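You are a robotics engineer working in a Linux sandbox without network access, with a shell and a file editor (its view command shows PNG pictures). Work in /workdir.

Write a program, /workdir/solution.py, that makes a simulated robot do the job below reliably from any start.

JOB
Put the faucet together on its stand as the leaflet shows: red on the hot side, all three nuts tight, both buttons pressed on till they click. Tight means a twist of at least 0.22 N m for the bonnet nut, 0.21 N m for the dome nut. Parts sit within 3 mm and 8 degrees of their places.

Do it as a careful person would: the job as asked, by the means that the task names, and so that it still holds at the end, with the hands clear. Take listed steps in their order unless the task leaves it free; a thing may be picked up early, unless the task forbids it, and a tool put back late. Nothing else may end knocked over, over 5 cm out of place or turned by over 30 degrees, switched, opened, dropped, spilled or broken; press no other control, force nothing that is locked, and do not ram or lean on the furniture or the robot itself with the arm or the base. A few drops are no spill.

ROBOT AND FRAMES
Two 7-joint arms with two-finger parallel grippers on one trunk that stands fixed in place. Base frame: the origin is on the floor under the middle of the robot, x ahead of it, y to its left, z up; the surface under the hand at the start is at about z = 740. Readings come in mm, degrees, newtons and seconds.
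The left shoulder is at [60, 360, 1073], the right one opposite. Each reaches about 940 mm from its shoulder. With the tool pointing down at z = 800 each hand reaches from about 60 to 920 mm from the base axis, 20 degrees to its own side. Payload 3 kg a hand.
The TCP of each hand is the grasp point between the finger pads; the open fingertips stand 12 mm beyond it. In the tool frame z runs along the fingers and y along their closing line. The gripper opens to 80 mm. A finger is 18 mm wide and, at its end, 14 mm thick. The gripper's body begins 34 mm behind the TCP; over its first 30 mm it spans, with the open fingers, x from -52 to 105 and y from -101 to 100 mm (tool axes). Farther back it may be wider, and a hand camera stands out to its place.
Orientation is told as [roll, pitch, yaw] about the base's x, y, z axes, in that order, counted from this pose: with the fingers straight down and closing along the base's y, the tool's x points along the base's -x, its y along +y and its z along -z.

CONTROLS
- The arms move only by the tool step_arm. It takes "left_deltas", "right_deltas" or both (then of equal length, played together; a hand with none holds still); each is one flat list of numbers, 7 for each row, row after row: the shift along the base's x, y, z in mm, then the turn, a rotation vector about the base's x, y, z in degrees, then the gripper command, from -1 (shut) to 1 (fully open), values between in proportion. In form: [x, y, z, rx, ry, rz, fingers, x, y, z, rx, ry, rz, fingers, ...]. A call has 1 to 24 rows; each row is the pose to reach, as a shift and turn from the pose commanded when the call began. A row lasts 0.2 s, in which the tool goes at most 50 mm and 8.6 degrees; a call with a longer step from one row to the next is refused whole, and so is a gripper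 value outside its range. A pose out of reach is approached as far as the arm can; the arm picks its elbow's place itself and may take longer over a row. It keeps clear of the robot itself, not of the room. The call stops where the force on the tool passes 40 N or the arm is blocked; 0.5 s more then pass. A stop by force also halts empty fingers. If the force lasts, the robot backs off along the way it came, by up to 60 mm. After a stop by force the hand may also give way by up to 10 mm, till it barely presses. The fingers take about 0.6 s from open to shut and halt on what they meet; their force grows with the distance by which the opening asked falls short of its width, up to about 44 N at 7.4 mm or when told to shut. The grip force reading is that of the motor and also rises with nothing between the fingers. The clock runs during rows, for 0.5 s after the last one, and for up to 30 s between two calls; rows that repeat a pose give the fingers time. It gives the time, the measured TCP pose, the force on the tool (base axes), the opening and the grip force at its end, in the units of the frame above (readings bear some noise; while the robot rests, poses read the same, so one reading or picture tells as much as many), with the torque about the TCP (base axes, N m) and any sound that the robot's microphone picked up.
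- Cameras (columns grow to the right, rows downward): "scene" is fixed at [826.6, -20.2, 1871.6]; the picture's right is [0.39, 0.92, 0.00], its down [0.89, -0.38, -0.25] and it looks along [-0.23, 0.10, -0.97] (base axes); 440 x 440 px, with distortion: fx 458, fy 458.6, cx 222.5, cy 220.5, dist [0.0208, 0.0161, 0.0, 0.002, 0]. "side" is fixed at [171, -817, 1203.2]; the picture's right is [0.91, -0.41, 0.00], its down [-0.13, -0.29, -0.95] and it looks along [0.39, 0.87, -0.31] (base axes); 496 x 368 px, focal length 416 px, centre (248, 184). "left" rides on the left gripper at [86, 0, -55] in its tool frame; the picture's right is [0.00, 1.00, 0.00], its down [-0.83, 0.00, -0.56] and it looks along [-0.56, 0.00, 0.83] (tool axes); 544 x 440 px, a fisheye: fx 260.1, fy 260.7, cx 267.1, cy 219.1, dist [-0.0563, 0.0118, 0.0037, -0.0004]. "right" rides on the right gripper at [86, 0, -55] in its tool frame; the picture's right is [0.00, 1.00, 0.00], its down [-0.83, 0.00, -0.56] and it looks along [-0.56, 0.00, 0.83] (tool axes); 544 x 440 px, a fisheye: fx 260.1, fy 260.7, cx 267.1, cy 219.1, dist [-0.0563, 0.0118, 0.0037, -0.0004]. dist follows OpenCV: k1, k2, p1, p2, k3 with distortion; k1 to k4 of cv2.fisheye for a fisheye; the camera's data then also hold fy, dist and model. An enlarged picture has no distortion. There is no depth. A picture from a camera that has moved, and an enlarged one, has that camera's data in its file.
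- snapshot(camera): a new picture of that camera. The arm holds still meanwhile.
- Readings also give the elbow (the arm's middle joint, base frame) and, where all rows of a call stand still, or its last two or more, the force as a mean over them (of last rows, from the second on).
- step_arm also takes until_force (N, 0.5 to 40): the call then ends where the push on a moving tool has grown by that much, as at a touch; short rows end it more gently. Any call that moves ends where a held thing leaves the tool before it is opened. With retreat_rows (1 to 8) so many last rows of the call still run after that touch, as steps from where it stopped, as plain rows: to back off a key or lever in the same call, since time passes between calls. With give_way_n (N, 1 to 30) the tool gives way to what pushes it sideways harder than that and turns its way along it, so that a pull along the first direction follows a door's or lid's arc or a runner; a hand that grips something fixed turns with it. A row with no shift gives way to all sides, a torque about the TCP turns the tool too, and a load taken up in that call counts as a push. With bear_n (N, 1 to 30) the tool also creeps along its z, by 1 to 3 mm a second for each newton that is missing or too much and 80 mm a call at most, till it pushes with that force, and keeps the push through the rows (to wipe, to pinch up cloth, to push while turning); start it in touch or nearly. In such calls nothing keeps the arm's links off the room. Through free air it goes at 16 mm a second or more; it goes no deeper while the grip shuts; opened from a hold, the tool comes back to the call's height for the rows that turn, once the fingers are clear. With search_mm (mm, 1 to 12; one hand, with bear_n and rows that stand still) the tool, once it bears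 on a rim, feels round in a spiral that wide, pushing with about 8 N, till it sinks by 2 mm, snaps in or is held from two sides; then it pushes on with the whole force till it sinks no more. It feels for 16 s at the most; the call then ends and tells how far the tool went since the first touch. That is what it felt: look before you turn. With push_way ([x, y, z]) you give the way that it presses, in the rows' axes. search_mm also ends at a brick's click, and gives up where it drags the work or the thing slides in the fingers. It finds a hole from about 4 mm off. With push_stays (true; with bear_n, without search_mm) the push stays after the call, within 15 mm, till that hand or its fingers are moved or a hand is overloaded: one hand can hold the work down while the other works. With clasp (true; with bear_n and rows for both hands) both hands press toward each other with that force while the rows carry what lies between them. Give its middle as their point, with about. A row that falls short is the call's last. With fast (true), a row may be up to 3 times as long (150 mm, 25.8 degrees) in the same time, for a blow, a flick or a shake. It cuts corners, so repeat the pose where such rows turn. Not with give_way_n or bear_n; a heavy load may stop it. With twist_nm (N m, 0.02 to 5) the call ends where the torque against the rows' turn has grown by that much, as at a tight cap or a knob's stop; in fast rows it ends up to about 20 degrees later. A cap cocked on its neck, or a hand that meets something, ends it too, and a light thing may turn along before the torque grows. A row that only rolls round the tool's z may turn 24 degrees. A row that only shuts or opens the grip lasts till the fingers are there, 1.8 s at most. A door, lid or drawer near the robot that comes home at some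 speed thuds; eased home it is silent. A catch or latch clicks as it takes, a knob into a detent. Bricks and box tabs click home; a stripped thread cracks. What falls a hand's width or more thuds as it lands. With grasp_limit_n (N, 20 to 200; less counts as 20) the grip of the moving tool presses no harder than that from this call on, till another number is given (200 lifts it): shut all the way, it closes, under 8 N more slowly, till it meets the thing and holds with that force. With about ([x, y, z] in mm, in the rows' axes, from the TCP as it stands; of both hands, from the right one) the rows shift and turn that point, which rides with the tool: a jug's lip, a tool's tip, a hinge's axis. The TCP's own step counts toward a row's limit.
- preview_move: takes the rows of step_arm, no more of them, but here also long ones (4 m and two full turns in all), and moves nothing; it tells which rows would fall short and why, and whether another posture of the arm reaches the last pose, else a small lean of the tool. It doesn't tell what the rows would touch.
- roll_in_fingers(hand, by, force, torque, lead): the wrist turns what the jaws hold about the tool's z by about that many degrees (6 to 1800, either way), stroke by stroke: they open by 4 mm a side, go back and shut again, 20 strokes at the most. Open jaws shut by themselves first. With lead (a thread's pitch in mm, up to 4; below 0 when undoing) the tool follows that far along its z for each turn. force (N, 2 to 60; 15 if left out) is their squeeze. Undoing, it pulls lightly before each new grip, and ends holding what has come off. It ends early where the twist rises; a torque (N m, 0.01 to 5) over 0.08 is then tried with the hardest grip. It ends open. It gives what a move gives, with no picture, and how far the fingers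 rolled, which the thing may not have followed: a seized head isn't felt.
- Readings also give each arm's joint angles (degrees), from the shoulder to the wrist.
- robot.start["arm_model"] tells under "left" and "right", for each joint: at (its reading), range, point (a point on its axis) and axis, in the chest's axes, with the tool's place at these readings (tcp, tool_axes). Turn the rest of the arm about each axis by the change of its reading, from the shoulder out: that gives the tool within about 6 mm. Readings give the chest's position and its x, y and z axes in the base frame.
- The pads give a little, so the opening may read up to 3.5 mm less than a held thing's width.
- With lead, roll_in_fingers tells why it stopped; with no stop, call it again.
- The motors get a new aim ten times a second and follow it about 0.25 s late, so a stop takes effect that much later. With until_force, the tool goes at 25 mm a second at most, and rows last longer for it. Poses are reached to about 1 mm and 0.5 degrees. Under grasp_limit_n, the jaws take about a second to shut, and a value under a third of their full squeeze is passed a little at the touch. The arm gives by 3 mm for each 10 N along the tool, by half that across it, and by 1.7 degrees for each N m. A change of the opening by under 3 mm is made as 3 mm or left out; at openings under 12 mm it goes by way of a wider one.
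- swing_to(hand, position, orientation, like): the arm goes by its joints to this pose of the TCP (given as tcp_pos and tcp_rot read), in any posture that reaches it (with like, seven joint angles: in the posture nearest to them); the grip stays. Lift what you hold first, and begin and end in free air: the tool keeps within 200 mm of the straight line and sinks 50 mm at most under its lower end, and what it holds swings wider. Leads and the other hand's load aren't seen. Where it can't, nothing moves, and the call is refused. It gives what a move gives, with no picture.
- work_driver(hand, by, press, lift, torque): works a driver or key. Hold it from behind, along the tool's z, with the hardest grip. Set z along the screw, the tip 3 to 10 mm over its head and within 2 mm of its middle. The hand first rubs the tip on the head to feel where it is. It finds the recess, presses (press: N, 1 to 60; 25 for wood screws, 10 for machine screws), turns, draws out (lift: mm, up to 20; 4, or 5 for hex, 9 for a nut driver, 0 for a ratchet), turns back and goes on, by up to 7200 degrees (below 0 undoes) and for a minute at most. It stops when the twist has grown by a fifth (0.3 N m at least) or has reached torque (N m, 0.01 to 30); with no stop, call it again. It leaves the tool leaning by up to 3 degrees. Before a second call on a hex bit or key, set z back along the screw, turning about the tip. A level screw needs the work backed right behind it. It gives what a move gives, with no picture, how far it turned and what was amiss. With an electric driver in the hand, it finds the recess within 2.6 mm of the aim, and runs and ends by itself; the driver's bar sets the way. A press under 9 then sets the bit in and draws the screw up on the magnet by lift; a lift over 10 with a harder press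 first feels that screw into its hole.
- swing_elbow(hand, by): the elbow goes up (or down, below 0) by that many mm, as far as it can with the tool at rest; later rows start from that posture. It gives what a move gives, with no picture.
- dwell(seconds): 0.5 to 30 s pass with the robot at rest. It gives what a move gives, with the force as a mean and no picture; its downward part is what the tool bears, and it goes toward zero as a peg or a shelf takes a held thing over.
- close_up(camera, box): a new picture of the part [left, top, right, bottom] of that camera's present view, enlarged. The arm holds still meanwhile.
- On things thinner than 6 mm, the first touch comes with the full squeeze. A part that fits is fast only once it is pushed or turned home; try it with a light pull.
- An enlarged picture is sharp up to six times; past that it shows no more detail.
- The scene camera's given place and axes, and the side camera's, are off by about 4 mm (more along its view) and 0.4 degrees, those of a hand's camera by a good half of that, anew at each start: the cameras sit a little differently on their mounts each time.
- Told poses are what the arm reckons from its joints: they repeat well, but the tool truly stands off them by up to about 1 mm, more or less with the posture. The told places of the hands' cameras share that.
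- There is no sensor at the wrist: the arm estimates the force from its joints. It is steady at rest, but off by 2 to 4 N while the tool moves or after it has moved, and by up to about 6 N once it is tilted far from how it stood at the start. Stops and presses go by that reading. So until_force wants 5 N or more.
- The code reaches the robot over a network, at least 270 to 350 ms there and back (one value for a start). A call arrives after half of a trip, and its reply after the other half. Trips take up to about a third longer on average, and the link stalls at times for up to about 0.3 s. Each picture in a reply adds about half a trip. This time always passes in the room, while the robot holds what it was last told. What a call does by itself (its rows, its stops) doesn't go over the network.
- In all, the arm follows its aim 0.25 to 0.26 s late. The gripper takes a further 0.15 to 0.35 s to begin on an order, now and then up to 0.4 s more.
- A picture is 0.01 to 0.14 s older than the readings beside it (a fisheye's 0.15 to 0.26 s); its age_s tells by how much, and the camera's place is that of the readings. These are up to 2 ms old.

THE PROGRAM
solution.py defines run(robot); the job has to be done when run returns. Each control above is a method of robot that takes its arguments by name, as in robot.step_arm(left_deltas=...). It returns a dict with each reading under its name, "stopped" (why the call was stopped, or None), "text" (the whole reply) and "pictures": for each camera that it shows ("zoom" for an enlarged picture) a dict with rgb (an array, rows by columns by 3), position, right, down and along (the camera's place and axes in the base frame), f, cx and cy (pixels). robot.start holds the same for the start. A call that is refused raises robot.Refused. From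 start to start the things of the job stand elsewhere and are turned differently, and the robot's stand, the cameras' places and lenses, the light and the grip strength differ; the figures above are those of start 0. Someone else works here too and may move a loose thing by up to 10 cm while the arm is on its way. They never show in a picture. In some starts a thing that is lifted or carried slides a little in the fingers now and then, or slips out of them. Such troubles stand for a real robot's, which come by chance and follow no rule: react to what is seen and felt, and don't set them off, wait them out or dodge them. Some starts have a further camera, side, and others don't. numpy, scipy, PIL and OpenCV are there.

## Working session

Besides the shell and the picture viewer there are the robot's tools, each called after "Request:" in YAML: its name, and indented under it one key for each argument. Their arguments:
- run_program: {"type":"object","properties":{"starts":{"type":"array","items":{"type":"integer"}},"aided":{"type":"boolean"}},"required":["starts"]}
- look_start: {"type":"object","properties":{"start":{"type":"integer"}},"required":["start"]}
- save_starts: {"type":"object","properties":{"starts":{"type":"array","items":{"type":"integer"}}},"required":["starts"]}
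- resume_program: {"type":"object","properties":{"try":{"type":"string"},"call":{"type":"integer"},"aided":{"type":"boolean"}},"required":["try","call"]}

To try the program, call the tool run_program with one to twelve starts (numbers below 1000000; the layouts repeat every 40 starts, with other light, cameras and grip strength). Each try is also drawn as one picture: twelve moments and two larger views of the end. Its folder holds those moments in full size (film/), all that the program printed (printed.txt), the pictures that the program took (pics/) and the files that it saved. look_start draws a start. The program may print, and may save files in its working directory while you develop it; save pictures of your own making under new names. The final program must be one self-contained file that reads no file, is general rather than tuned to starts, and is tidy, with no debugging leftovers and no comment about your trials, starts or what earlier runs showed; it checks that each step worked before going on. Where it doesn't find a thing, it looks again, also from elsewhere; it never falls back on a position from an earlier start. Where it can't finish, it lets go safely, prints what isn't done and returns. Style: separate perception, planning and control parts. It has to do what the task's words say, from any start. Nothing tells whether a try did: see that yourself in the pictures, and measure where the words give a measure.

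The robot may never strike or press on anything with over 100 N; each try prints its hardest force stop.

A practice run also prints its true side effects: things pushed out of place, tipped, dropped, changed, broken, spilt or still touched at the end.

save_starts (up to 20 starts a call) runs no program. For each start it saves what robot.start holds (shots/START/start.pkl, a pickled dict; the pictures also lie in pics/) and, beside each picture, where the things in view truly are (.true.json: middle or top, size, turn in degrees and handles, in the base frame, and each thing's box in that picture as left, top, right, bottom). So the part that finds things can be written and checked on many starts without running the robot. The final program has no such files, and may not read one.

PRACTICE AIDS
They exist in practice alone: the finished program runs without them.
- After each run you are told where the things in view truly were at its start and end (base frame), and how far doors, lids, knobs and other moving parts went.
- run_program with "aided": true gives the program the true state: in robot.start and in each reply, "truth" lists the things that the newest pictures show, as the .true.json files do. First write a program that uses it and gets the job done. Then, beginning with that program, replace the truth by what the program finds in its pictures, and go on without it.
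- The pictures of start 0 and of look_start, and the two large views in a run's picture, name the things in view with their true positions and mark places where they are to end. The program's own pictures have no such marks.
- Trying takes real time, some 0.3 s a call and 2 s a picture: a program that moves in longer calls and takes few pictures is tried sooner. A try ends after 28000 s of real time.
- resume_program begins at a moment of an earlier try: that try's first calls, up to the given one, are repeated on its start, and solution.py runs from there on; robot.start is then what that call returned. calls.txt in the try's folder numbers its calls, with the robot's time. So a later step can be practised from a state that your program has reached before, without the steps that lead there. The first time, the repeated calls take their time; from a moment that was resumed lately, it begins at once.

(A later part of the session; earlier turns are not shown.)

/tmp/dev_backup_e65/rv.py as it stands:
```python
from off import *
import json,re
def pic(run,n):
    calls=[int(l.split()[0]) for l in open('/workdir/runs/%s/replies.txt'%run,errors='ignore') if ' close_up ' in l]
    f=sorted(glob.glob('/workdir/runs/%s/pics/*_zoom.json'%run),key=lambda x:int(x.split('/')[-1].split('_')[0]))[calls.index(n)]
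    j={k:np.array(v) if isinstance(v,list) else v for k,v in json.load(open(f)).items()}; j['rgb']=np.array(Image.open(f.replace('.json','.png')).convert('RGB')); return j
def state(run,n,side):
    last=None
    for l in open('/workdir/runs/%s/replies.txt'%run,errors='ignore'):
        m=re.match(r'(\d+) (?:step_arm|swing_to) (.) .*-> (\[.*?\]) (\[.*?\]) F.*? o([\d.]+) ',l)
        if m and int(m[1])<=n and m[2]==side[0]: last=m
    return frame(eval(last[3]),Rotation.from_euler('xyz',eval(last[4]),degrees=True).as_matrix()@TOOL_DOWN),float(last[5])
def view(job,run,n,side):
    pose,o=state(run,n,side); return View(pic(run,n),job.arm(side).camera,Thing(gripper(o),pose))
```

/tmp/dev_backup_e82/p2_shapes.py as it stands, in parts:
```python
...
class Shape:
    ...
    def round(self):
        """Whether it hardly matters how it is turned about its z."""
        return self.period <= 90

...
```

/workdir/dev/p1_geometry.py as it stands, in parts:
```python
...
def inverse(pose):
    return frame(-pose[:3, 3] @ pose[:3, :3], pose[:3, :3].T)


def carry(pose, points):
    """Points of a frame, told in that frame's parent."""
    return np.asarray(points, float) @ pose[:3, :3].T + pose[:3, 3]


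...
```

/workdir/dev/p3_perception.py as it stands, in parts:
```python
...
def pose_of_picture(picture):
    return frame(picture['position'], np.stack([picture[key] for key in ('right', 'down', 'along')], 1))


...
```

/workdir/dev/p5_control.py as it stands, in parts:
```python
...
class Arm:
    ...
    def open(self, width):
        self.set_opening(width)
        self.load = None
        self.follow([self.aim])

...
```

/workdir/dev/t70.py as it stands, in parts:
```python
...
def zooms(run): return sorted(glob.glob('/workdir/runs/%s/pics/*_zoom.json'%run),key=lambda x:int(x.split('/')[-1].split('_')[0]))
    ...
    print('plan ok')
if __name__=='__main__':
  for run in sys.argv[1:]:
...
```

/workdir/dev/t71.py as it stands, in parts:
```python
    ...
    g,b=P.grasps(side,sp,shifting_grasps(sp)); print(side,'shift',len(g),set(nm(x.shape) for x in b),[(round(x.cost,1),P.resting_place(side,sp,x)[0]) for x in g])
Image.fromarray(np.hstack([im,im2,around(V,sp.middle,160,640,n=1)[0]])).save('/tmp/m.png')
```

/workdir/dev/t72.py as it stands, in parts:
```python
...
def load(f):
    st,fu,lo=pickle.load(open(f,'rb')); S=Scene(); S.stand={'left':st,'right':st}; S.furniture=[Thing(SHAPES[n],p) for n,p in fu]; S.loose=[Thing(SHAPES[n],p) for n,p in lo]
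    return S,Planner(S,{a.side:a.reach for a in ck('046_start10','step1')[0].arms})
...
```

Request:
run_program:
  starts: [21,22,32,33,34,35,36,37,38,39]
  aided: false

```text
start 21: the program ran to its end; ended at 2157 s after 1285 calls; force stops 1, the hardest at 40 N; side effects: none; picture: runs/072_start21/film.png
truly, at the start (base frame, mm): deck gasket middle [704.0, 277.0, 759.0], turned -101.0 degrees; deck plate middle [541.0, 178.0, 747.0], turned 0.0 degrees; valve seat middle [735.0, 30.0, 745.0], turned -106.0 degrees; red cartridge middle [749.0, -83.0, 770.0], turned 108.0 degrees; trim sleeve middle [475.0, -135.0, 755.0], turned -65.0 degrees; faucet handle middle [408.0, -241.0, 752.0], turned -90.0 degrees; valve seat middle [756.0, 71.0, 745.0], turned 176.0 degrees; blue cartridge middle [599.0, 117.0, 770.0], turned -62.0 degrees; trim sleeve middle [383.0, -353.0, 755.0], turned 1.0 degrees; faucet handle middle [560.0, -288.0, 752.0], turned -3.0 degrees; faucet spout middle [684.0, -435.0, 753.0], turned -19.0 degrees; lift rod middle [773.0, -293.0, 810.0], turned -112.0 degrees; bonnet nut middle [506.0, -9.0, 748.0], turned -43.0 degrees; red index button middle [494.0, -421.0, 745.0], turned -70.0 degrees; bonnet nut middle [429.0, 35.0, 748.0], turned 17.0 degrees; blue index button middle [944.0, -353.0, 745.0], turned -27.0 degrees
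truly, at the end (base frame, mm): deck gasket middle [629.0, -50.0, 791.0], turned -90.0 degrees; deck plate middle [628.0, -50.0, 800.0], turned -90.0 degrees; valve seat middle [625.0, -100.0, 799.0], turned -27.0 degrees; red cartridge middle [625.0, 1.0, 833.0], turned 137.0 degrees; trim sleeve middle [625.0, 1.0, 818.0], turned -80.0 degrees; faucet handle middle [625.0, -101.0, 845.0], turned -75.0 degrees; valve seat middle [625.0, 1.0, 799.0], turned -179.0 degrees; blue cartridge middle [625.0, -101.0, 833.0], turned -80.0 degrees; trim sleeve middle [626.0, -101.0, 818.0], turned 46.0 degrees; faucet handle middle [625.0, 2.0, 845.0], turned 29.0 degrees; faucet spout middle [582.0, -50.0, 839.0], turned -91.0 degrees; lift rod middle [648.0, -52.0, 836.0], turned -65.0 degrees; bonnet nut middle [625.0, -101.0, 820.0], turned 32.0 degrees; red index button middle [625.0, 1.0, 864.0], turned -10.0 degrees; bonnet nut middle [625.0, 1.0, 820.0], turned 14.0 degrees; blue index button middle [625.0, -101.0, 864.0], turned -87.0 degrees
Done: the gasket.
Done: the deck plate.
Done: the valve seat on the hot side.
Done: the valve seat on the cold side.
Done: the cartridge on the hot side.
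Done: the cartridge on the cold side.
Done: the bonnet nut on the hot side.
Done: the bonnet nut on the cold side.
Trouble: the spout has moved.
Trouble: the right arm was stopped: stopped in row 4 (right hand): the force on the tool passed its limit at 40 N (the readings are from after the stop); the commanded pose is now the measured one.
Trouble: the lift rod has moved.
Done: the spout.
Done: the dome nut.
Done: the trim sleeve on the hot side.
Done: the trim sleeve on the cold side.
Done: the handle on the hot side.
Done: the handle on the cold side.
Done: the button on the hot side.
Done: the button on the cold side.
Done: the lift rod.
The faucet is put together.

start 22: the program ran to its end; ended at 1972 s after 1155 calls; force stops 0; side effects: none; picture: runs/072_start22/film.png
truly, at the start (base frame, mm): deck gasket middle [754.0, 309.0, 759.0], turned -73.0 degrees; deck plate middle [746.0, 129.0, 750.0], turned 42.0 degrees; valve seat middle [731.0, 39.0, 745.0], turned -82.0 degrees; red cartridge middle [552.0, 458.0, 770.0], turned -89.0 degrees; trim sleeve middle [686.0, -297.0, 755.0], turned -142.0 degrees; faucet handle middle [735.0, -70.0, 752.0], turned -116.0 degrees; valve seat middle [542.0, 61.0, 745.0], turned -15.0 degrees; blue cartridge middle [586.0, 195.0, 770.0], turned -99.0 degrees; trim sleeve middle [614.0, -182.0, 755.0], turned 47.0 degrees; faucet handle middle [472.0, -370.0, 752.0], turned 25.0 degrees; faucet spout middle [457.0, 49.0, 753.0], turned 164.0 degrees; lift rod middle [803.0, -182.0, 810.0], turned -108.0 degrees; bonnet nut middle [482.0, 322.0, 748.0], turned -10.0 degrees; red index button middle [810.0, -51.0, 745.0], turned -84.0 degrees; bonnet nut middle [439.0, 182.0, 748.0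], turned 86.0 degrees; blue index button middle [471.0, -84.0, 745.0], turned 22.0 degrees
truly, at the end (base frame, mm): deck gasket middle [629.0, 51.0, 791.0], turned -90.0 degrees; deck plate middle [629.0, 49.0, 800.0], turned -90.0 degrees; valve seat middle [624.0, 101.0, 799.0], turned 20.0 degrees; red cartridge middle [626.0, 101.0, 833.0], turned -117.0 degrees; trim sleeve middle [625.0, -1.0, 818.0], turned -98.0 degrees; faucet handle middle [626.0, 100.0, 845.0], turned -135.0 degrees; valve seat middle [624.0, -1.0, 799.0], turned -74.0 degrees; blue cartridge middle [626.0, -1.0, 833.0], turned -126.0 degrees; trim sleeve middle [626.0, 101.0, 818.0], turned 46.0 degrees; faucet handle middle [625.0, -1.0, 845.0], turned 75.0 degrees; faucet spout middle [582.0, 50.0, 838.0], turned -90.0 degrees; lift rod middle [649.0, 49.0, 836.0], turned -75.0 degrees; bonnet nut middle [625.0, 101.0, 820.0], turned -49.0 degrees; red index button middle [626.0, 101.0, 864.0], turned 37.0 degrees; bonnet nut middle [625.0, -1.0, 820.0], turned 68.0 degrees; blue index button middle [626.0, -1.0, 864.0], turned 36.0 degrees
Done: the gasket.
Done: the deck plate.
Done: the valve seat on the hot side.
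Done: the valve seat on the cold side.
Done: the cartridge on the hot side.
Done: the cartridge on the cold side.
Done: the bonnet nut on the hot side.
Done: the bonnet nut on the cold side.
Done: the spout.
Done: the dome nut.
Done: the trim sleeve on the hot side.
Done: the trim sleeve on the cold side.
Done: the handle on the hot side.
Done: the handle on the cold side.
Done: the button on the hot side.
Done: the button on the cold side.
Done: the lift rod.
The faucet is put together.

start 32: the program ran to its end; ended at 3305 s after 1647 calls; force stops 0; side effects: none; picture: runs/072_start32/film.png
truly, at the start (base frame, mm): deck gasket middle [660.0, 202.0, 759.0], turned -77.0 degrees; deck plate middle [759.0, 26.0, 750.0], turned -14.0 degrees; valve seat middle [776.0, 320.0, 745.0], turned -60.0 degrees; red cartridge middle [566.0, -212.0, 770.0], turned 52.0 degrees; trim sleeve middle [492.0, -395.0, 755.0], turned 139.0 degrees; faucet handle middle [509.0, -101.0, 752.0], turned 106.0 degrees; valve seat middle [471.0, 64.0, 745.0], turned -87.0 degrees; blue cartridge middle [511.0, -8.0, 770.0], turned 47.0 degrees; trim sleeve middle [866.0, -388.0, 755.0], turned -40.0 degrees; faucet handle middle [669.0, -476.0, 752.0], turned 32.0 degrees; faucet spout middle [735.0, -82.0, 757.0], turned 14.0 degrees; lift rod middle [797.0, -242.0, 810.0], turned -73.0 degrees; bonnet nut middle [505.0, 115.0, 748.0], turned 141.0 degrees; red index button middle [754.0, -85.0, 746.0], turned -75.0 degrees; bonnet nut middle [812.0, 107.0, 748.0], turned 25.0 degrees; blue index button middle [429.0, -178.0, 745.0], turned -67.0 degrees
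truly, at the end (base frame, mm): deck gasket middle [629.0, -50.0, 791.0], turned -90.0 degrees; deck plate middle [629.0, -50.0, 800.0], turned -90.0 degrees; valve seat middle [625.0, -102.0, 799.0], turned -72.0 degrees; red cartridge middle [626.0, 1.0, 833.0], turned 78.0 degrees; trim sleeve middle [626.0, 1.0, 818.0], turned 154.0 degrees; faucet handle middle [410.0, -2.0, 752.0], turned -180.0 degrees; valve seat middle [624.0, 1.0, 799.0], turned -126.0 degrees; blue cartridge middle [625.0, -100.0, 833.0], turned 25.0 degrees; trim sleeve middle [479.0, 112.0, 762.0], turned 120.0 degrees; faucet handle middle [669.0, -476.0, 752.0], turned 32.0 degrees; faucet spout middle [582.0, -49.0, 839.0], turned -92.0 degrees; lift rod middle [797.0, -242.0, 810.0], turned -73.0 degrees; bonnet nut middle [625.0, 1.0, 820.0], turned 115.0 degrees; red index button middle [755.0, -85.0, 745.0], turned -75.0 degrees; bonnet nut middle [625.0, -101.0, 820.0], turned -45.0 degrees; blue index button middle [429.0, -178.0, 745.0], turned -67.0 degrees
Done: the gasket.
Done: the deck plate.
Done: the valve seat on the hot side.
Done: the valve seat on the cold side.
Trouble: the spout is not where it was.
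Trouble: the spout is not where it was.
Trouble: the spout has moved.
Trouble: the fingers met something beside the spout.
Done: the cartridge on the hot side.
Done: the cartridge on the cold side.
Trouble: the bonnet nut is not where it was.
Done: the bonnet nut on the hot side.
Done: the bonnet nut on the cold side.
Done: the spout.
Done: the dome nut.
Trouble: the right arm was stopped: stopped in row 4 (right hand): the held thing left the tool; the commanded pose is now the measured one.
Done: the trim sleeve on the hot side.
Trouble: the right arm was stopped: stopped in row 2 (right hand): the held thing left the tool; the commanded pose is now the measured one.
Trouble: the trim sleeve has moved.
Trouble: the trim sleeve has moved.
Trouble: the trim sleeve has moved.
Trouble: the trim sleeve has moved.
Trouble: the trim sleeve is not where it was.
Trouble: no hand can take the trim sleeve.
Trouble: the trim sleeve has moved.
Trouble: the trim sleeve is not where it was.
Trouble: the trim sleeve has moved.
Trouble: the trim sleeve has moved.
Trouble: the trim sleeve is not where it was.
Giving up: 12 tries were not enough.
Not done: the trim sleeve on the cold side, the handle on the hot side, the handle on the cold side, the button on the hot side, the button on the cold side, the lift rod

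start 33: the program ran to its end; ended at 1951 s after 1072 calls; force stops 1, the hardest at 40 N; side effects: none; picture: runs/072_start33/film.png
truly, at the start (base frame, mm): deck gasket middle [763.0, 253.0, 759.0], turned -114.0 degrees; deck plate middle [561.0, 155.0, 747.0], turned -77.0 degrees; valve seat middle [840.0, 44.0, 745.0], turned 24.0 degrees; red cartridge middle [741.0, 97.0, 770.0], turned -14.0 degrees; trim sleeve middle [512.0, 25.0, 755.0], turned -167.0 degrees; faucet handle middle [686.0, -265.0, 752.0], turned -174.0 degrees; valve seat middle [646.0, 223.0, 745.0], turned 107.0 degrees; blue cartridge middle [654.0, 371.0, 770.0], turned 177.0 degrees; trim sleeve middle [876.0, -194.0, 755.0], turned -94.0 degrees; faucet handle middle [623.0, -374.0, 752.0], turned 11.0 degrees; faucet spout middle [476.0, -174.0, 753.0], turned -153.0 degrees; lift rod middle [782.0, -157.0, 810.0], turned -73.0 degrees; bonnet nut middle [665.0, 281.0, 748.0], turned 92.0 degrees; red index button middle [855.0, -343.0, 745.0], turned -18.0 degrees; bonnet nut middle [789.0, 393.0, 748.0], turned 175.0 degrees; blue index button middle [577.0, -66.0, 745.0], turned -113.0 degrees
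truly, at the end (base frame, mm): deck gasket middle [679.0, 51.0, 791.0], turned -90.0 degrees; deck plate middle [679.0, 50.0, 800.0], turned -90.0 degrees; valve seat middle [674.0, -1.0, 799.0], turned -67.0 degrees; red cartridge middle [676.0, 100.0, 833.0], turned -72.0 degrees; trim sleeve middle [512.0, 25.0, 755.0], turned -167.0 degrees; faucet handle middle [686.0, -265.0, 752.0], turned -174.0 degrees; valve seat middle [675.0, 101.0, 799.0], turned 109.0 degrees; blue cartridge middle [676.0, -1.0, 833.0], turned 129.0 degrees; trim sleeve middle [450.0, 120.0, 755.0], turned -4.0 degrees; faucet handle middle [623.0, -374.0, 752.0], turned 11.0 degrees; faucet spout middle [631.0, 50.0, 838.0], turned -90.0 degrees; lift rod middle [451.0, -80.0, 745.0], turned 57.0 degrees; bonnet nut middle [675.0, 101.0, 820.0], turned 54.0 degrees; red index button middle [411.0, -1.0, 745.0], turned 102.0 degrees; bonnet nut middle [675.0, -1.0, 820.0], turned 126.0 degrees; blue index button middle [577.0, -66.0, 745.0], turned -113.0 degrees
Done: the gasket.
Done: the deck plate.
Done: the valve seat on the hot side.
Done: the valve seat on the cold side.
Done: the cartridge on the hot side.
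Done: the cartridge on the cold side.
Done: the bonnet nut on the hot side.
Done: the bonnet nut on the cold side.
Trouble: the spout has moved.
Done: the spout.
Trouble: no hand can take the dome nut.
Trouble: no hand can take the dome nut.
Trouble: no hand can take the dome nut.
Trouble: the dome nut has moved.
Trouble: no hand can take the dome nut.
Trouble: the dome nut has moved.
Trouble: no hand can take the dome nut.
Trouble: no hand can take the dome nut.
Trouble: no hand can take the dome nut.
Trouble: no hand can take the dome nut.
Trouble: no hand can take the dome nut.
Trouble: no hand can take the dome nut.
Giving up: 12 tries were not enough.
Not done: the dome nut, the trim sleeve on the hot side, the trim sleeve on the cold side, the handle on the hot side, the handle on the cold side, the button on the hot side, the button on the cold side, the lift rod

start 34: the program ran to its end; ended at 1788 s after 1122 calls; force stops 1, the hardest at 51 N; side effects: none; picture: runs/072_start34/film.png
truly, at the start (base frame, mm): deck gasket middle [697.0, 355.0, 759.0], turned -112.0 degrees; deck plate middle [775.0, 433.0, 750.0], turned -45.0 degrees; valve seat middle [463.0, 150.0, 745.0], turned -62.0 degrees; red cartridge middle [732.0, 104.0, 770.0], turned -137.0 degrees; trim sleeve middle [809.0, -437.0, 755.0], turned 62.0 degrees; faucet handle middle [610.0, -397.0, 752.0], turned -114.0 degrees; valve seat middle [472.0, 264.0, 745.0], turned -139.0 degrees; blue cartridge middle [824.0, 76.0, 770.0], turned 103.0 degrees; trim sleeve middle [619.0, -143.0, 755.0], turned -168.0 degrees; faucet handle middle [610.0, -282.0, 752.0], turned 120.0 degrees; faucet spout middle [457.0, -146.0, 753.0], turned 126.0 degrees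; lift rod middle [802.0, -68.0, 810.0], turned -64.0 degrees; bonnet nut middle [553.0, 410.0, 748.0], turned -54.0 degrees; red index button middle [558.0, -107.0, 745.0], turned 66.0 degrees; bonnet nut middle [518.0, 88.0, 748.0], turned 163.0 degrees; blue index button middle [721.0, -356.0, 745.0], turned 176.0 degrees
truly, at the end (base frame, mm): deck gasket middle [628.0, 49.0, 791.0], turned -90.0 degrees; deck plate middle [629.0, 50.0, 800.0], turned -90.0 degrees; valve seat middle [625.0, 101.0, 799.0], turned -44.0 degrees; red cartridge middle [626.0, 101.0, 833.0], turned -140.0 degrees; trim sleeve middle [626.0, -2.0, 818.0], turned 107.0 degrees; faucet handle middle [626.0, 100.0, 845.0], turned -60.0 degrees; valve seat middle [624.0, -1.0, 799.0], turned -147.0 degrees; blue cartridge middle [626.0, -1.0, 833.0], turned -2.0 degrees; trim sleeve middle [626.0, 100.0, 818.0], turned -168.0 degrees; faucet handle middle [626.0, -1.0, 845.0], turned 150.0 degrees; faucet spout middle [582.0, 50.0, 839.0], turned -90.0 degrees; lift rod middle [647.0, 48.0, 836.0], turned -98.0 degrees; bonnet nut middle [625.0, 101.0, 820.0], turned -110.0 degrees; red index button middle [626.0, 101.0, 864.0], turned 79.0 degrees; bonnet nut middle [625.0, -1.0, 819.0], turned -148.0 degrees; blue index button middle [626.0, -1.0, 864.0], turned -140.0 degrees
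Done: the gasket.
Done: the deck plate.
Done: the valve seat on the hot side.
Done: the valve seat on the cold side.
Done: the cartridge on the hot side.
Done: the cartridge on the cold side.
Done: the bonnet nut on the hot side.
Done: the bonnet nut on the cold side.
Done: the spout.
Done: the dome nut.
Done: the trim sleeve on the hot side.
Done: the trim sleeve on the cold side.
Done: the handle on the hot side.
Done: the handle on the cold side.
Done: the button on the hot side.
Done: the button on the cold side.
Done: the lift rod.
The faucet is put together.

start 35: the program ran to its end; ended at 2033 s after 1233 calls; force stops 1, the hardest at 46 N; side effects: none; picture: runs/072_start35/film.png
truly, at the start (base frame, mm): deck gasket middle [657.0, 270.0, 759.0], turned -94.0 degrees; deck plate middle [553.0, 392.0, 747.0], turned -172.0 degrees; valve seat middle [516.0, 58.0, 745.0], turned 140.0 degrees; red cartridge middle [501.0, 132.0, 770.0], turned 161.0 degrees; trim sleeve middle [772.0, -283.0, 755.0], turned -73.0 degrees; faucet handle middle [493.0, -391.0, 752.0], turned 123.0 degrees; valve seat middle [322.0, 260.0, 745.0], turned 170.0 degrees; blue cartridge middle [765.0, 75.0, 770.0], turned 56.0 degrees; trim sleeve middle [915.0, -252.0, 755.0], turned 119.0 degrees; faucet handle middle [767.0, -4.0, 752.0], turned 40.0 degrees; faucet spout middle [562.0, -286.0, 753.0], turned 174.0 degrees; lift rod middle [778.0, -171.0, 810.0], turned -99.0 degrees; bonnet nut middle [543.0, 267.0, 748.0], turned -1.0 degrees; red index button middle [541.0, -82.0, 745.0], turned -63.0 degrees; bonnet nut middle [405.0, 180.0, 748.0], turned 70.0 degrees; blue index button middle [565.0, -208.0, 745.0], turned -24.0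 degrees
truly, at the end (base frame, mm): deck gasket middle [629.0, -1.0, 791.0], turned -90.0 degrees; deck plate middle [629.0, 0.0, 800.0], turned -90.0 degrees; valve seat middle [624.0, 51.0, 799.0], turned 109.0 degrees; red cartridge middle [626.0, 51.0, 833.0], turned 175.0 degrees; trim sleeve middle [626.0, -51.0, 818.0], turned -28.0 degrees; faucet handle middle [626.0, 51.0, 845.0], turned 165.0 degrees; valve seat middle [624.0, -51.0, 799.0], turned 123.0 degrees; blue cartridge middle [625.0, -51.0, 833.0], turned 27.0 degrees; trim sleeve middle [626.0, 51.0, 818.0], turned -157.0 degrees; faucet handle middle [625.0, -51.0, 845.0], turned 59.0 degrees; faucet spout middle [582.0, 0.0, 839.0], turned -91.0 degrees; lift rod middle [648.0, -3.0, 836.0], turned -159.0 degrees; bonnet nut middle [625.0, 51.0, 819.0], turned -38.0 degrees; red index button middle [626.0, 51.0, 864.0], turned -20.0 degrees; bonnet nut middle [625.0, -51.0, 819.0], turned 50.0 degrees; blue index button middle [625.0, -51.0, 864.0], turned -22.0 degrees
Done: the gasket.
Done: the deck plate.
Done: the valve seat on the hot side.
Done: the valve seat on the cold side.
Done: the cartridge on the hot side.
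Done: the cartridge on the cold side.
Done: the bonnet nut on the hot side.
Done: the bonnet nut on the cold side.
Done: the spout.
Done: the dome nut.
Trouble: the left arm was stopped: stopped in row 1 (left hand): the held thing left the tool; the commanded pose is now the measured one.
Done: the trim sleeve on the hot side.
Done: the trim sleeve on the cold side.
Done: the handle on the hot side.
Done: the handle on the cold side.
Done: the button on the hot side.
Done: the button on the cold side.
Done: the lift rod.
The faucet is put together.

start 36: the program ran to its end; ended at 2356 s after 1103 calls; force stops 1, the hardest at 55 N; side effects: none; picture: runs/072_start36/film.png
truly, at the start (base frame, mm): deck gasket middle [715.0, 322.0, 759.0], turned -108.0 degrees; deck plate middle [814.0, 258.0, 765.0], turned -102.0 degrees; valve seat middle [567.0, 386.0, 745.0], turned -20.0 degrees; red cartridge middle [799.0, -68.0, 770.0], turned 142.0 degrees; trim sleeve middle [813.0, 28.0, 755.0], turned -5.0 degrees; faucet handle middle [632.0, -295.0, 752.0], turned 13.0 degrees; valve seat middle [712.0, 165.0, 745.0], turned -92.0 degrees; blue cartridge middle [565.0, 285.0, 770.0], turned 2.0 degrees; trim sleeve middle [775.0, -290.0, 755.0], turned -46.0 degrees; faucet handle middle [532.0, -359.0, 752.0], turned 40.0 degrees; faucet spout middle [739.0, 54.0, 761.0], turned 163.0 degrees; lift rod middle [788.0, -165.0, 810.0], turned -99.0 degrees; bonnet nut middle [468.0, 10.0, 748.0], turned 19.0 degrees; red index button middle [843.0, -188.0, 745.0], turned 72.0 degrees; bonnet nut middle [503.0, 385.0, 748.0], turned 115.0 degrees; blue index button middle [502.0, -62.0, 745.0], turned -43.0 degrees
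truly, at the end (base frame, mm): deck gasket middle [629.0, 0.0, 791.0], turned -90.0 degrees; deck plate middle [628.0, 0.0, 800.0], turned -90.0 degrees; valve seat middle [625.0, 51.0, 799.0], turned -35.0 degrees; red cartridge middle [625.0, 51.0, 833.0], turned 169.0 degrees; trim sleeve middle [449.0, 119.0, 755.0], turned -95.0 degrees; faucet handle middle [632.0, -295.0, 752.0], turned 13.0 degrees; valve seat middle [624.0, -51.0, 799.0], turned -74.0 degrees; blue cartridge middle [626.0, -51.0, 833.0], turned -34.0 degrees; trim sleeve middle [775.0, -290.0, 755.0], turned -46.0 degrees; faucet handle middle [532.0, -359.0, 752.0], turned 40.0 degrees; faucet spout middle [739.0, 54.0, 761.0], turned 163.0 degrees; lift rod middle [788.0, -165.0, 810.0], turned -99.0 degrees; bonnet nut middle [625.0, 51.0, 820.0], turned 2.0 degrees; red index button middle [450.0, -179.0, 745.0], turned 103.0 degrees; bonnet nut middle [625.0, -51.0, 820.0], turned 60.0 degrees; blue index button middle [502.0, -62.0, 745.0], turned -43.0 degrees
Done: the gasket.
Done: the deck plate.
Done: the valve seat on the hot side.
Done: the valve seat on the cold side.
Trouble: the spout is not where it was.
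Trouble: the spout is not where it was.
Done: the cartridge on the hot side.
Done: the cartridge on the cold side.
Done: the bonnet nut on the hot side.
Done: the bonnet nut on the cold side.
Trouble: the spout is not where it was.
Trouble: the spout has moved.
Trouble: the spout is not where it was.
Trouble: the spout is not where it was.
Trouble: the spout is not where it was.
Trouble: the spout is not where it was.
Trouble: the spout is not where it was.
Trouble: the spout is not where it was.
Trouble: the spout is not where it was.
Trouble: the spout is not where it was.
Trouble: the spout is not where it was.
Trouble: no hand can take the spout.
Giving up: 12 tries were not enough.
Not done: the spout, the dome nut, the trim sleeve on the hot side, the trim sleeve on the cold side, the handle on the hot side, the handle on the cold side, the button on the hot side, the button on the cold side, the lift rod

start 37: the program ran to its end; ended at 1905 s after 1194 calls; force stops 1, the hardest at 42 N; side effects: none; picture: runs/072_start37/film.png
truly, at the start (base frame, mm): deck gasket middle [705.0, 242.0, 759.0], turned -87.0 degrees; deck plate middle [527.0, 381.0, 757.0], turned 70.0 degrees; valve seat middle [440.0, 50.0, 745.0], turned 166.0 degrees; red cartridge middle [735.0, 65.0, 770.0], turned 176.0 degrees; trim sleeve middle [731.0, -335.0, 755.0], turned 46.0 degrees; faucet handle middle [379.0, -205.0, 752.0], turned -15.0 degrees; valve seat middle [776.0, -3.0, 745.0], turned 21.0 degrees; blue cartridge middle [639.0, 292.0, 770.0], turned 154.0 degrees; trim sleeve middle [743.0, -69.0, 755.0], turned -22.0 degrees; faucet handle middle [651.0, -347.0, 752.0], turned -11.0 degrees; faucet spout middle [534.0, -422.0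, 753.0], turned 131.0 degrees; lift rod middle [665.0, -174.0, 810.0], turned -72.0 degrees; bonnet nut middle [521.0, 134.0, 748.0], turned -62.0 degrees; red index button middle [391.0, -52.0, 745.0], turned -102.0 degrees; bonnet nut middle [568.0, 398.0, 748.0], turned 106.0 degrees; blue index button middle [464.0, -36.0, 745.0], turned 12.0 degrees
truly, at the end (base frame, mm): deck gasket middle [629.0, 0.0, 791.0], turned -90.0 degrees; deck plate middle [628.0, -1.0, 800.0], turned -90.0 degrees; valve seat middle [625.0, 50.0, 799.0], turned -158.0 degrees; red cartridge middle [625.0, 51.0, 833.0], turned 159.0 degrees; trim sleeve middle [626.0, 51.0, 818.0], turned 61.0 degrees; faucet handle middle [625.0, -51.0, 845.0], turned 0.0 degrees; valve seat middle [625.0, -51.0, 799.0], turned 80.0 degrees; blue cartridge middle [625.0, -52.0, 833.0], turned 105.0 degrees; trim sleeve middle [626.0, -51.0, 818.0], turned 37.0 degrees; faucet handle middle [625.0, 51.0, 845.0], turned 30.0 degrees; faucet spout middle [582.0, 0.0, 839.0], turned -90.0 degrees; lift rod middle [648.0, -2.0, 836.0], turned -45.0 degrees; bonnet nut middle [625.0, -51.0, 819.0], turned -72.0 degrees; red index button middle [625.0, 51.0, 864.0], turned -73.0 degrees; bonnet nut middle [625.0, 51.0, 820.0], turned 55.0 degrees; blue index button middle [625.0, -52.0, 864.0], turned -4.0 degrees
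Done: the gasket.
Done: the deck plate.
Done: the valve seat on the hot side.
Done: the valve seat on the cold side.
Done: the cartridge on the hot side.
Done: the cartridge on the cold side.
Done: the bonnet nut on the hot side.
Done: the bonnet nut on the cold side.
Done: the spout.
Done: the dome nut.
Done: the trim sleeve on the hot side.
Done: the trim sleeve on the cold side.
Done: the handle on the hot side.
Done: the handle on the cold side.
Done: the button on the hot side.
Done: the button on the cold side.
Done: the lift rod.
The faucet is put together.

start 38: the program ran to its end; ended at 1999 s after 1266 calls; force stops 0; side effects: none; picture: runs/072_start38/film.png
truly, at the start (base frame, mm): deck gasket middle [687.0, 389.0, 759.0], turned -84.0 degrees; deck plate middle [807.0, 303.0, 757.0], turned -97.0 degrees; valve seat middle [503.0, 147.0, 745.0], turned -61.0 degrees; red cartridge middle [910.0, 370.0, 770.0], turned -17.0 degrees; trim sleeve middle [372.0, 46.0, 755.0], turned 111.0 degrees; faucet handle middle [374.0, -94.0, 752.0], turned 21.0 degrees; valve seat middle [704.0, 41.0, 745.0], turned 30.0 degrees; blue cartridge middle [760.0, 187.0, 770.0], turned -52.0 degrees; trim sleeve middle [632.0, -251.0, 755.0], turned 80.0 degrees; faucet handle middle [803.0, -321.0, 752.0], turned -6.0 degrees; faucet spout middle [869.0, -187.0, 753.0], turned -3.0 degrees; lift rod middle [700.0, -157.0, 810.0], turned -81.0 degrees; bonnet nut middle [538.0, 389.0, 748.0], turned 178.0 degrees; red index button middle [530.0, -255.0, 745.0], turned -38.0 degrees; bonnet nut middle [574.0, 454.0, 748.0], turned -53.0 degrees; blue index button middle [752.0, -267.0, 745.0], turned -116.0 degrees
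truly, at the end (base frame, mm): deck gasket middle [629.0, 99.0, 791.0], turned -90.0 degrees; deck plate middle [629.0, 100.0, 800.0], turned -90.0 degrees; valve seat middle [625.0, 151.0, 799.0], turned -92.0 degrees; red cartridge middle [626.0, 151.0, 833.0], turned -110.0 degrees; trim sleeve middle [626.0, 150.0, 818.0], turned 111.0 degrees; faucet handle middle [626.0, 151.0, 845.0], turned 59.0 degrees; valve seat middle [625.0, 49.0, 799.0], turned 120.0 degrees; blue cartridge middle [626.0, 49.0, 833.0], turned -50.0 degrees; trim sleeve middle [626.0, 49.0, 818.0], turned 110.0 degrees; faucet handle middle [625.0, 49.0, 845.0], turned 29.0 degrees; faucet spout middle [582.0, 100.0, 839.0], turned -91.0 degrees; lift rod middle [648.0, 101.0, 836.0], turned 37.0 degrees; bonnet nut middle [625.0, 49.0, 820.0], turned 131.0 degrees; red index button middle [626.0, 151.0, 864.0], turned -12.0 degrees; bonnet nut middle [625.0, 151.0, 820.0], turned -107.0 degrees; blue index button middle [626.0, 49.0, 864.0], turned -84.0 degrees
Done: the gasket.
Done: the deck plate.
Done: the valve seat on the hot side.
Done: the valve seat on the cold side.
Done: the cartridge on the hot side.
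Done: the cartridge on the cold side.
Done: the bonnet nut on the hot side.
Done: the bonnet nut on the cold side.
Done: the spout.
Not sure that the dome nut is tight: the fingers slip at 0.20 N m or a little more.
Done: the dome nut.
Done: the trim sleeve on the hot side.
Done: the trim sleeve on the cold side.
Done: the handle on the hot side.
Done: the handle on the cold side.
Done: the button on the hot side.
Done: the button on the cold side.
Done: the lift rod.
The faucet is put together.

start 39: the program ran to its end; ended at 1974 s after 1196 calls; force stops 2, the hardest at 40 N; side effects: none; picture: runs/072_start39/film.png
truly, at the start (base frame, mm): deck gasket middle [693.0, 50.0, 759.0], turned -81.0 degrees; deck plate middle [516.0, -21.0, 747.0], turned -71.0 degrees; valve seat middle [517.0, 101.0, 745.0], turned -81.0 degrees; red cartridge middle [463.0, -314.0, 770.0], turned 7.0 degrees; trim sleeve middle [553.0, -409.0, 755.0], turned -170.0 degrees; faucet handle middle [605.0, -581.0, 752.0], turned 36.0 degrees; valve seat middle [707.0, 224.0, 745.0], turned 86.0 degrees; blue cartridge middle [548.0, 151.0, 770.0], turned -42.0 degrees; trim sleeve middle [868.0, -600.0, 755.0], turned -45.0 degrees; faucet handle middle [746.0, -209.0, 752.0], turned -16.0 degrees; faucet spout middle [762.0, -109.0, 753.0], turned -13.0 degrees; lift rod middle [762.0, -360.0, 810.0], turned -93.0 degrees; bonnet nut middle [614.0, 19.0, 748.0], turned 84.0 degrees; red index button middle [497.0, -262.0, 745.0], turned 21.0 degrees; bonnet nut middle [618.0, 231.0, 748.0], turned 27.0 degrees; blue index button middle [830.0, -268.0, 745.0], turned -38.0 degrees
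truly, at the end (base frame, mm): deck gasket middle [629.0, -201.0, 791.0], turned -90.0 degrees; deck plate middle [629.0, -200.0, 800.0], turned -90.0 degrees; valve seat middle [624.0, -149.0, 799.0], turned -107.0 degrees; red cartridge middle [626.0, -149.0, 833.0], turned 24.0 degrees; trim sleeve middle [626.0, -149.0, 818.0], turned -155.0 degrees; faucet handle middle [626.0, -149.0, 845.0], turned 76.0 degrees; valve seat middle [624.0, -251.0, 799.0], turned 26.0 degrees; blue cartridge middle [626.0, -251.0, 833.0], turned -72.0 degrees; trim sleeve middle [625.0, -250.0, 818.0], turned 104.0 degrees; faucet handle middle [626.0, -251.0, 845.0], turned -119.0 degrees; faucet spout middle [582.0, -199.0, 839.0], turned -92.0 degrees; lift rod middle [650.0, -202.0, 836.0], turned -134.0 degrees; bonnet nut middle [625.0, -251.0, 820.0], turned 76.0 degrees; red index button middle [626.0, -149.0, 864.0], turned 50.0 degrees; bonnet nut middle [625.0, -149.0, 820.0], turned 0.0 degrees; blue index button middle [626.0, -251.0, 864.0], turned -7.0 degrees
Done: the gasket.
Trouble: the deck plate is not where it was.
Done: the deck plate.
Done: the valve seat on the hot side.
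Done: the valve seat on the cold side.
Done: the cartridge on the hot side.
Done: the cartridge on the cold side.
Done: the bonnet nut on the hot side.
Done: the bonnet nut on the cold side.
Done: the spout.
Done: the dome nut.
Done: the trim sleeve on the hot side.
Done: the trim sleeve on the cold side.
Done: the handle on the hot side.
Done: the handle on the cold side.
Done: the button on the hot side.
Done: the button on the cold side.
Done: the lift rod.
The faucet is put together.
```

```bash
cd /workdir/dev; export OMP_NUM_THREADS=1; cat > t75.py <<'E'
from t70 import *
def sheet(run,p,lo=0,hi=9999,n=6,maxd=330,crop=70):
    T=[];p=np.array(p,float)
    for f in zooms(run):
        k=int(os.path.basename(f).split('_')[0])
        if not lo<=k<=hi: continue
        j={a:np.array(b) if isinstance(b,list) else b for a,b in json.load(open(f)).items()}
        q=carry(inverse(pose_of_picture(j)),p); u=np.array([j['cx'],j['cy']])+j['f']*q[:2]/q[2]
        if q[2]>0 and np.all((u>60)&(u<484)) and np.linalg.norm(q)<maxd: T.append((k,f,u,j['f']*crop/q[2],np.linalg.norm(q)))
    print(run,[(t[0],round(t[4])) for t in T])
    T=[T[int(i)] for i in np.linspace(0,len(T)-1,n)] if T else []
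    out=[]
    for k,f,u,h,d in T:
        im=cv2.imread(f.replace('.json','.png')); s=160/h
        im=cv2.warpAffine(im,np.array([[s,0,160-s*u[0]],[0,s,160-s*u[1]]]),(320,320),flags=cv2.INTER_CUBIC); cv2.putText(im,str(k),(4,20),0,0.7,(0,255,255),2); out.append(im)
    return np.hstack(out+[np.zeros((320,320,3),np.uint8)]*(n-len(out)))
if __name__=='__main__':
    cv2.imwrite('/tmp/m.png',np.vstack([sheet('072_start32',(479,112,762),1400,maxd=260,crop=55),sheet('072_start36',(739,54,761),200,maxd=270,crop=95)]))
E
python t75.py | cut -c1-900; ls ../runs/072_start33/film
```

```text
072_start32 [(1421, 253), (1422, 253), (1424, 147), (1427, 105), (1429, 105), (1431, 135), (1442, 220), (1443, 221), (1448, 191), (1449, 191), (1451, 118), (1454, 112), (1456, 112), (1461, 167), (1470, 191), (1471, 191), (1578, 188), (1579, 187), (1604, 192), (1605, 192), (1607, 121), (1644, 254), (1645, 254), (1647, 146), (1650, 106), (1652, 106), (1654, 135), (1664, 220), (1665, 220), (1670, 192), (1671, 192), (1673, 118), (1676, 113), (1678, 113), (1683, 167), (1689, 192), (1690, 192), (1713, 192), (1714, 192), (1716, 120)]
072_start36 [(279, 238), (280, 238), (282, 147), (320, 234), (321, 234), (323, 146), (362, 162), (881, 234), (882, 234), (885, 144), (922, 238), (923, 238), (927, 237), (928, 237), (930, 148), (966, 247), (1051, 256), (1087, 247), (1128, 235), (1129, 235), (1131, 145)]
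00_0s.png
01_44s.png
02_123s.png
03_177s.png
04_282s.png
05_440s.png
06_688s.png
07_893s.png
08_1102s.png
09_1289s.png
10_1586s.png
11_1951s.png
```

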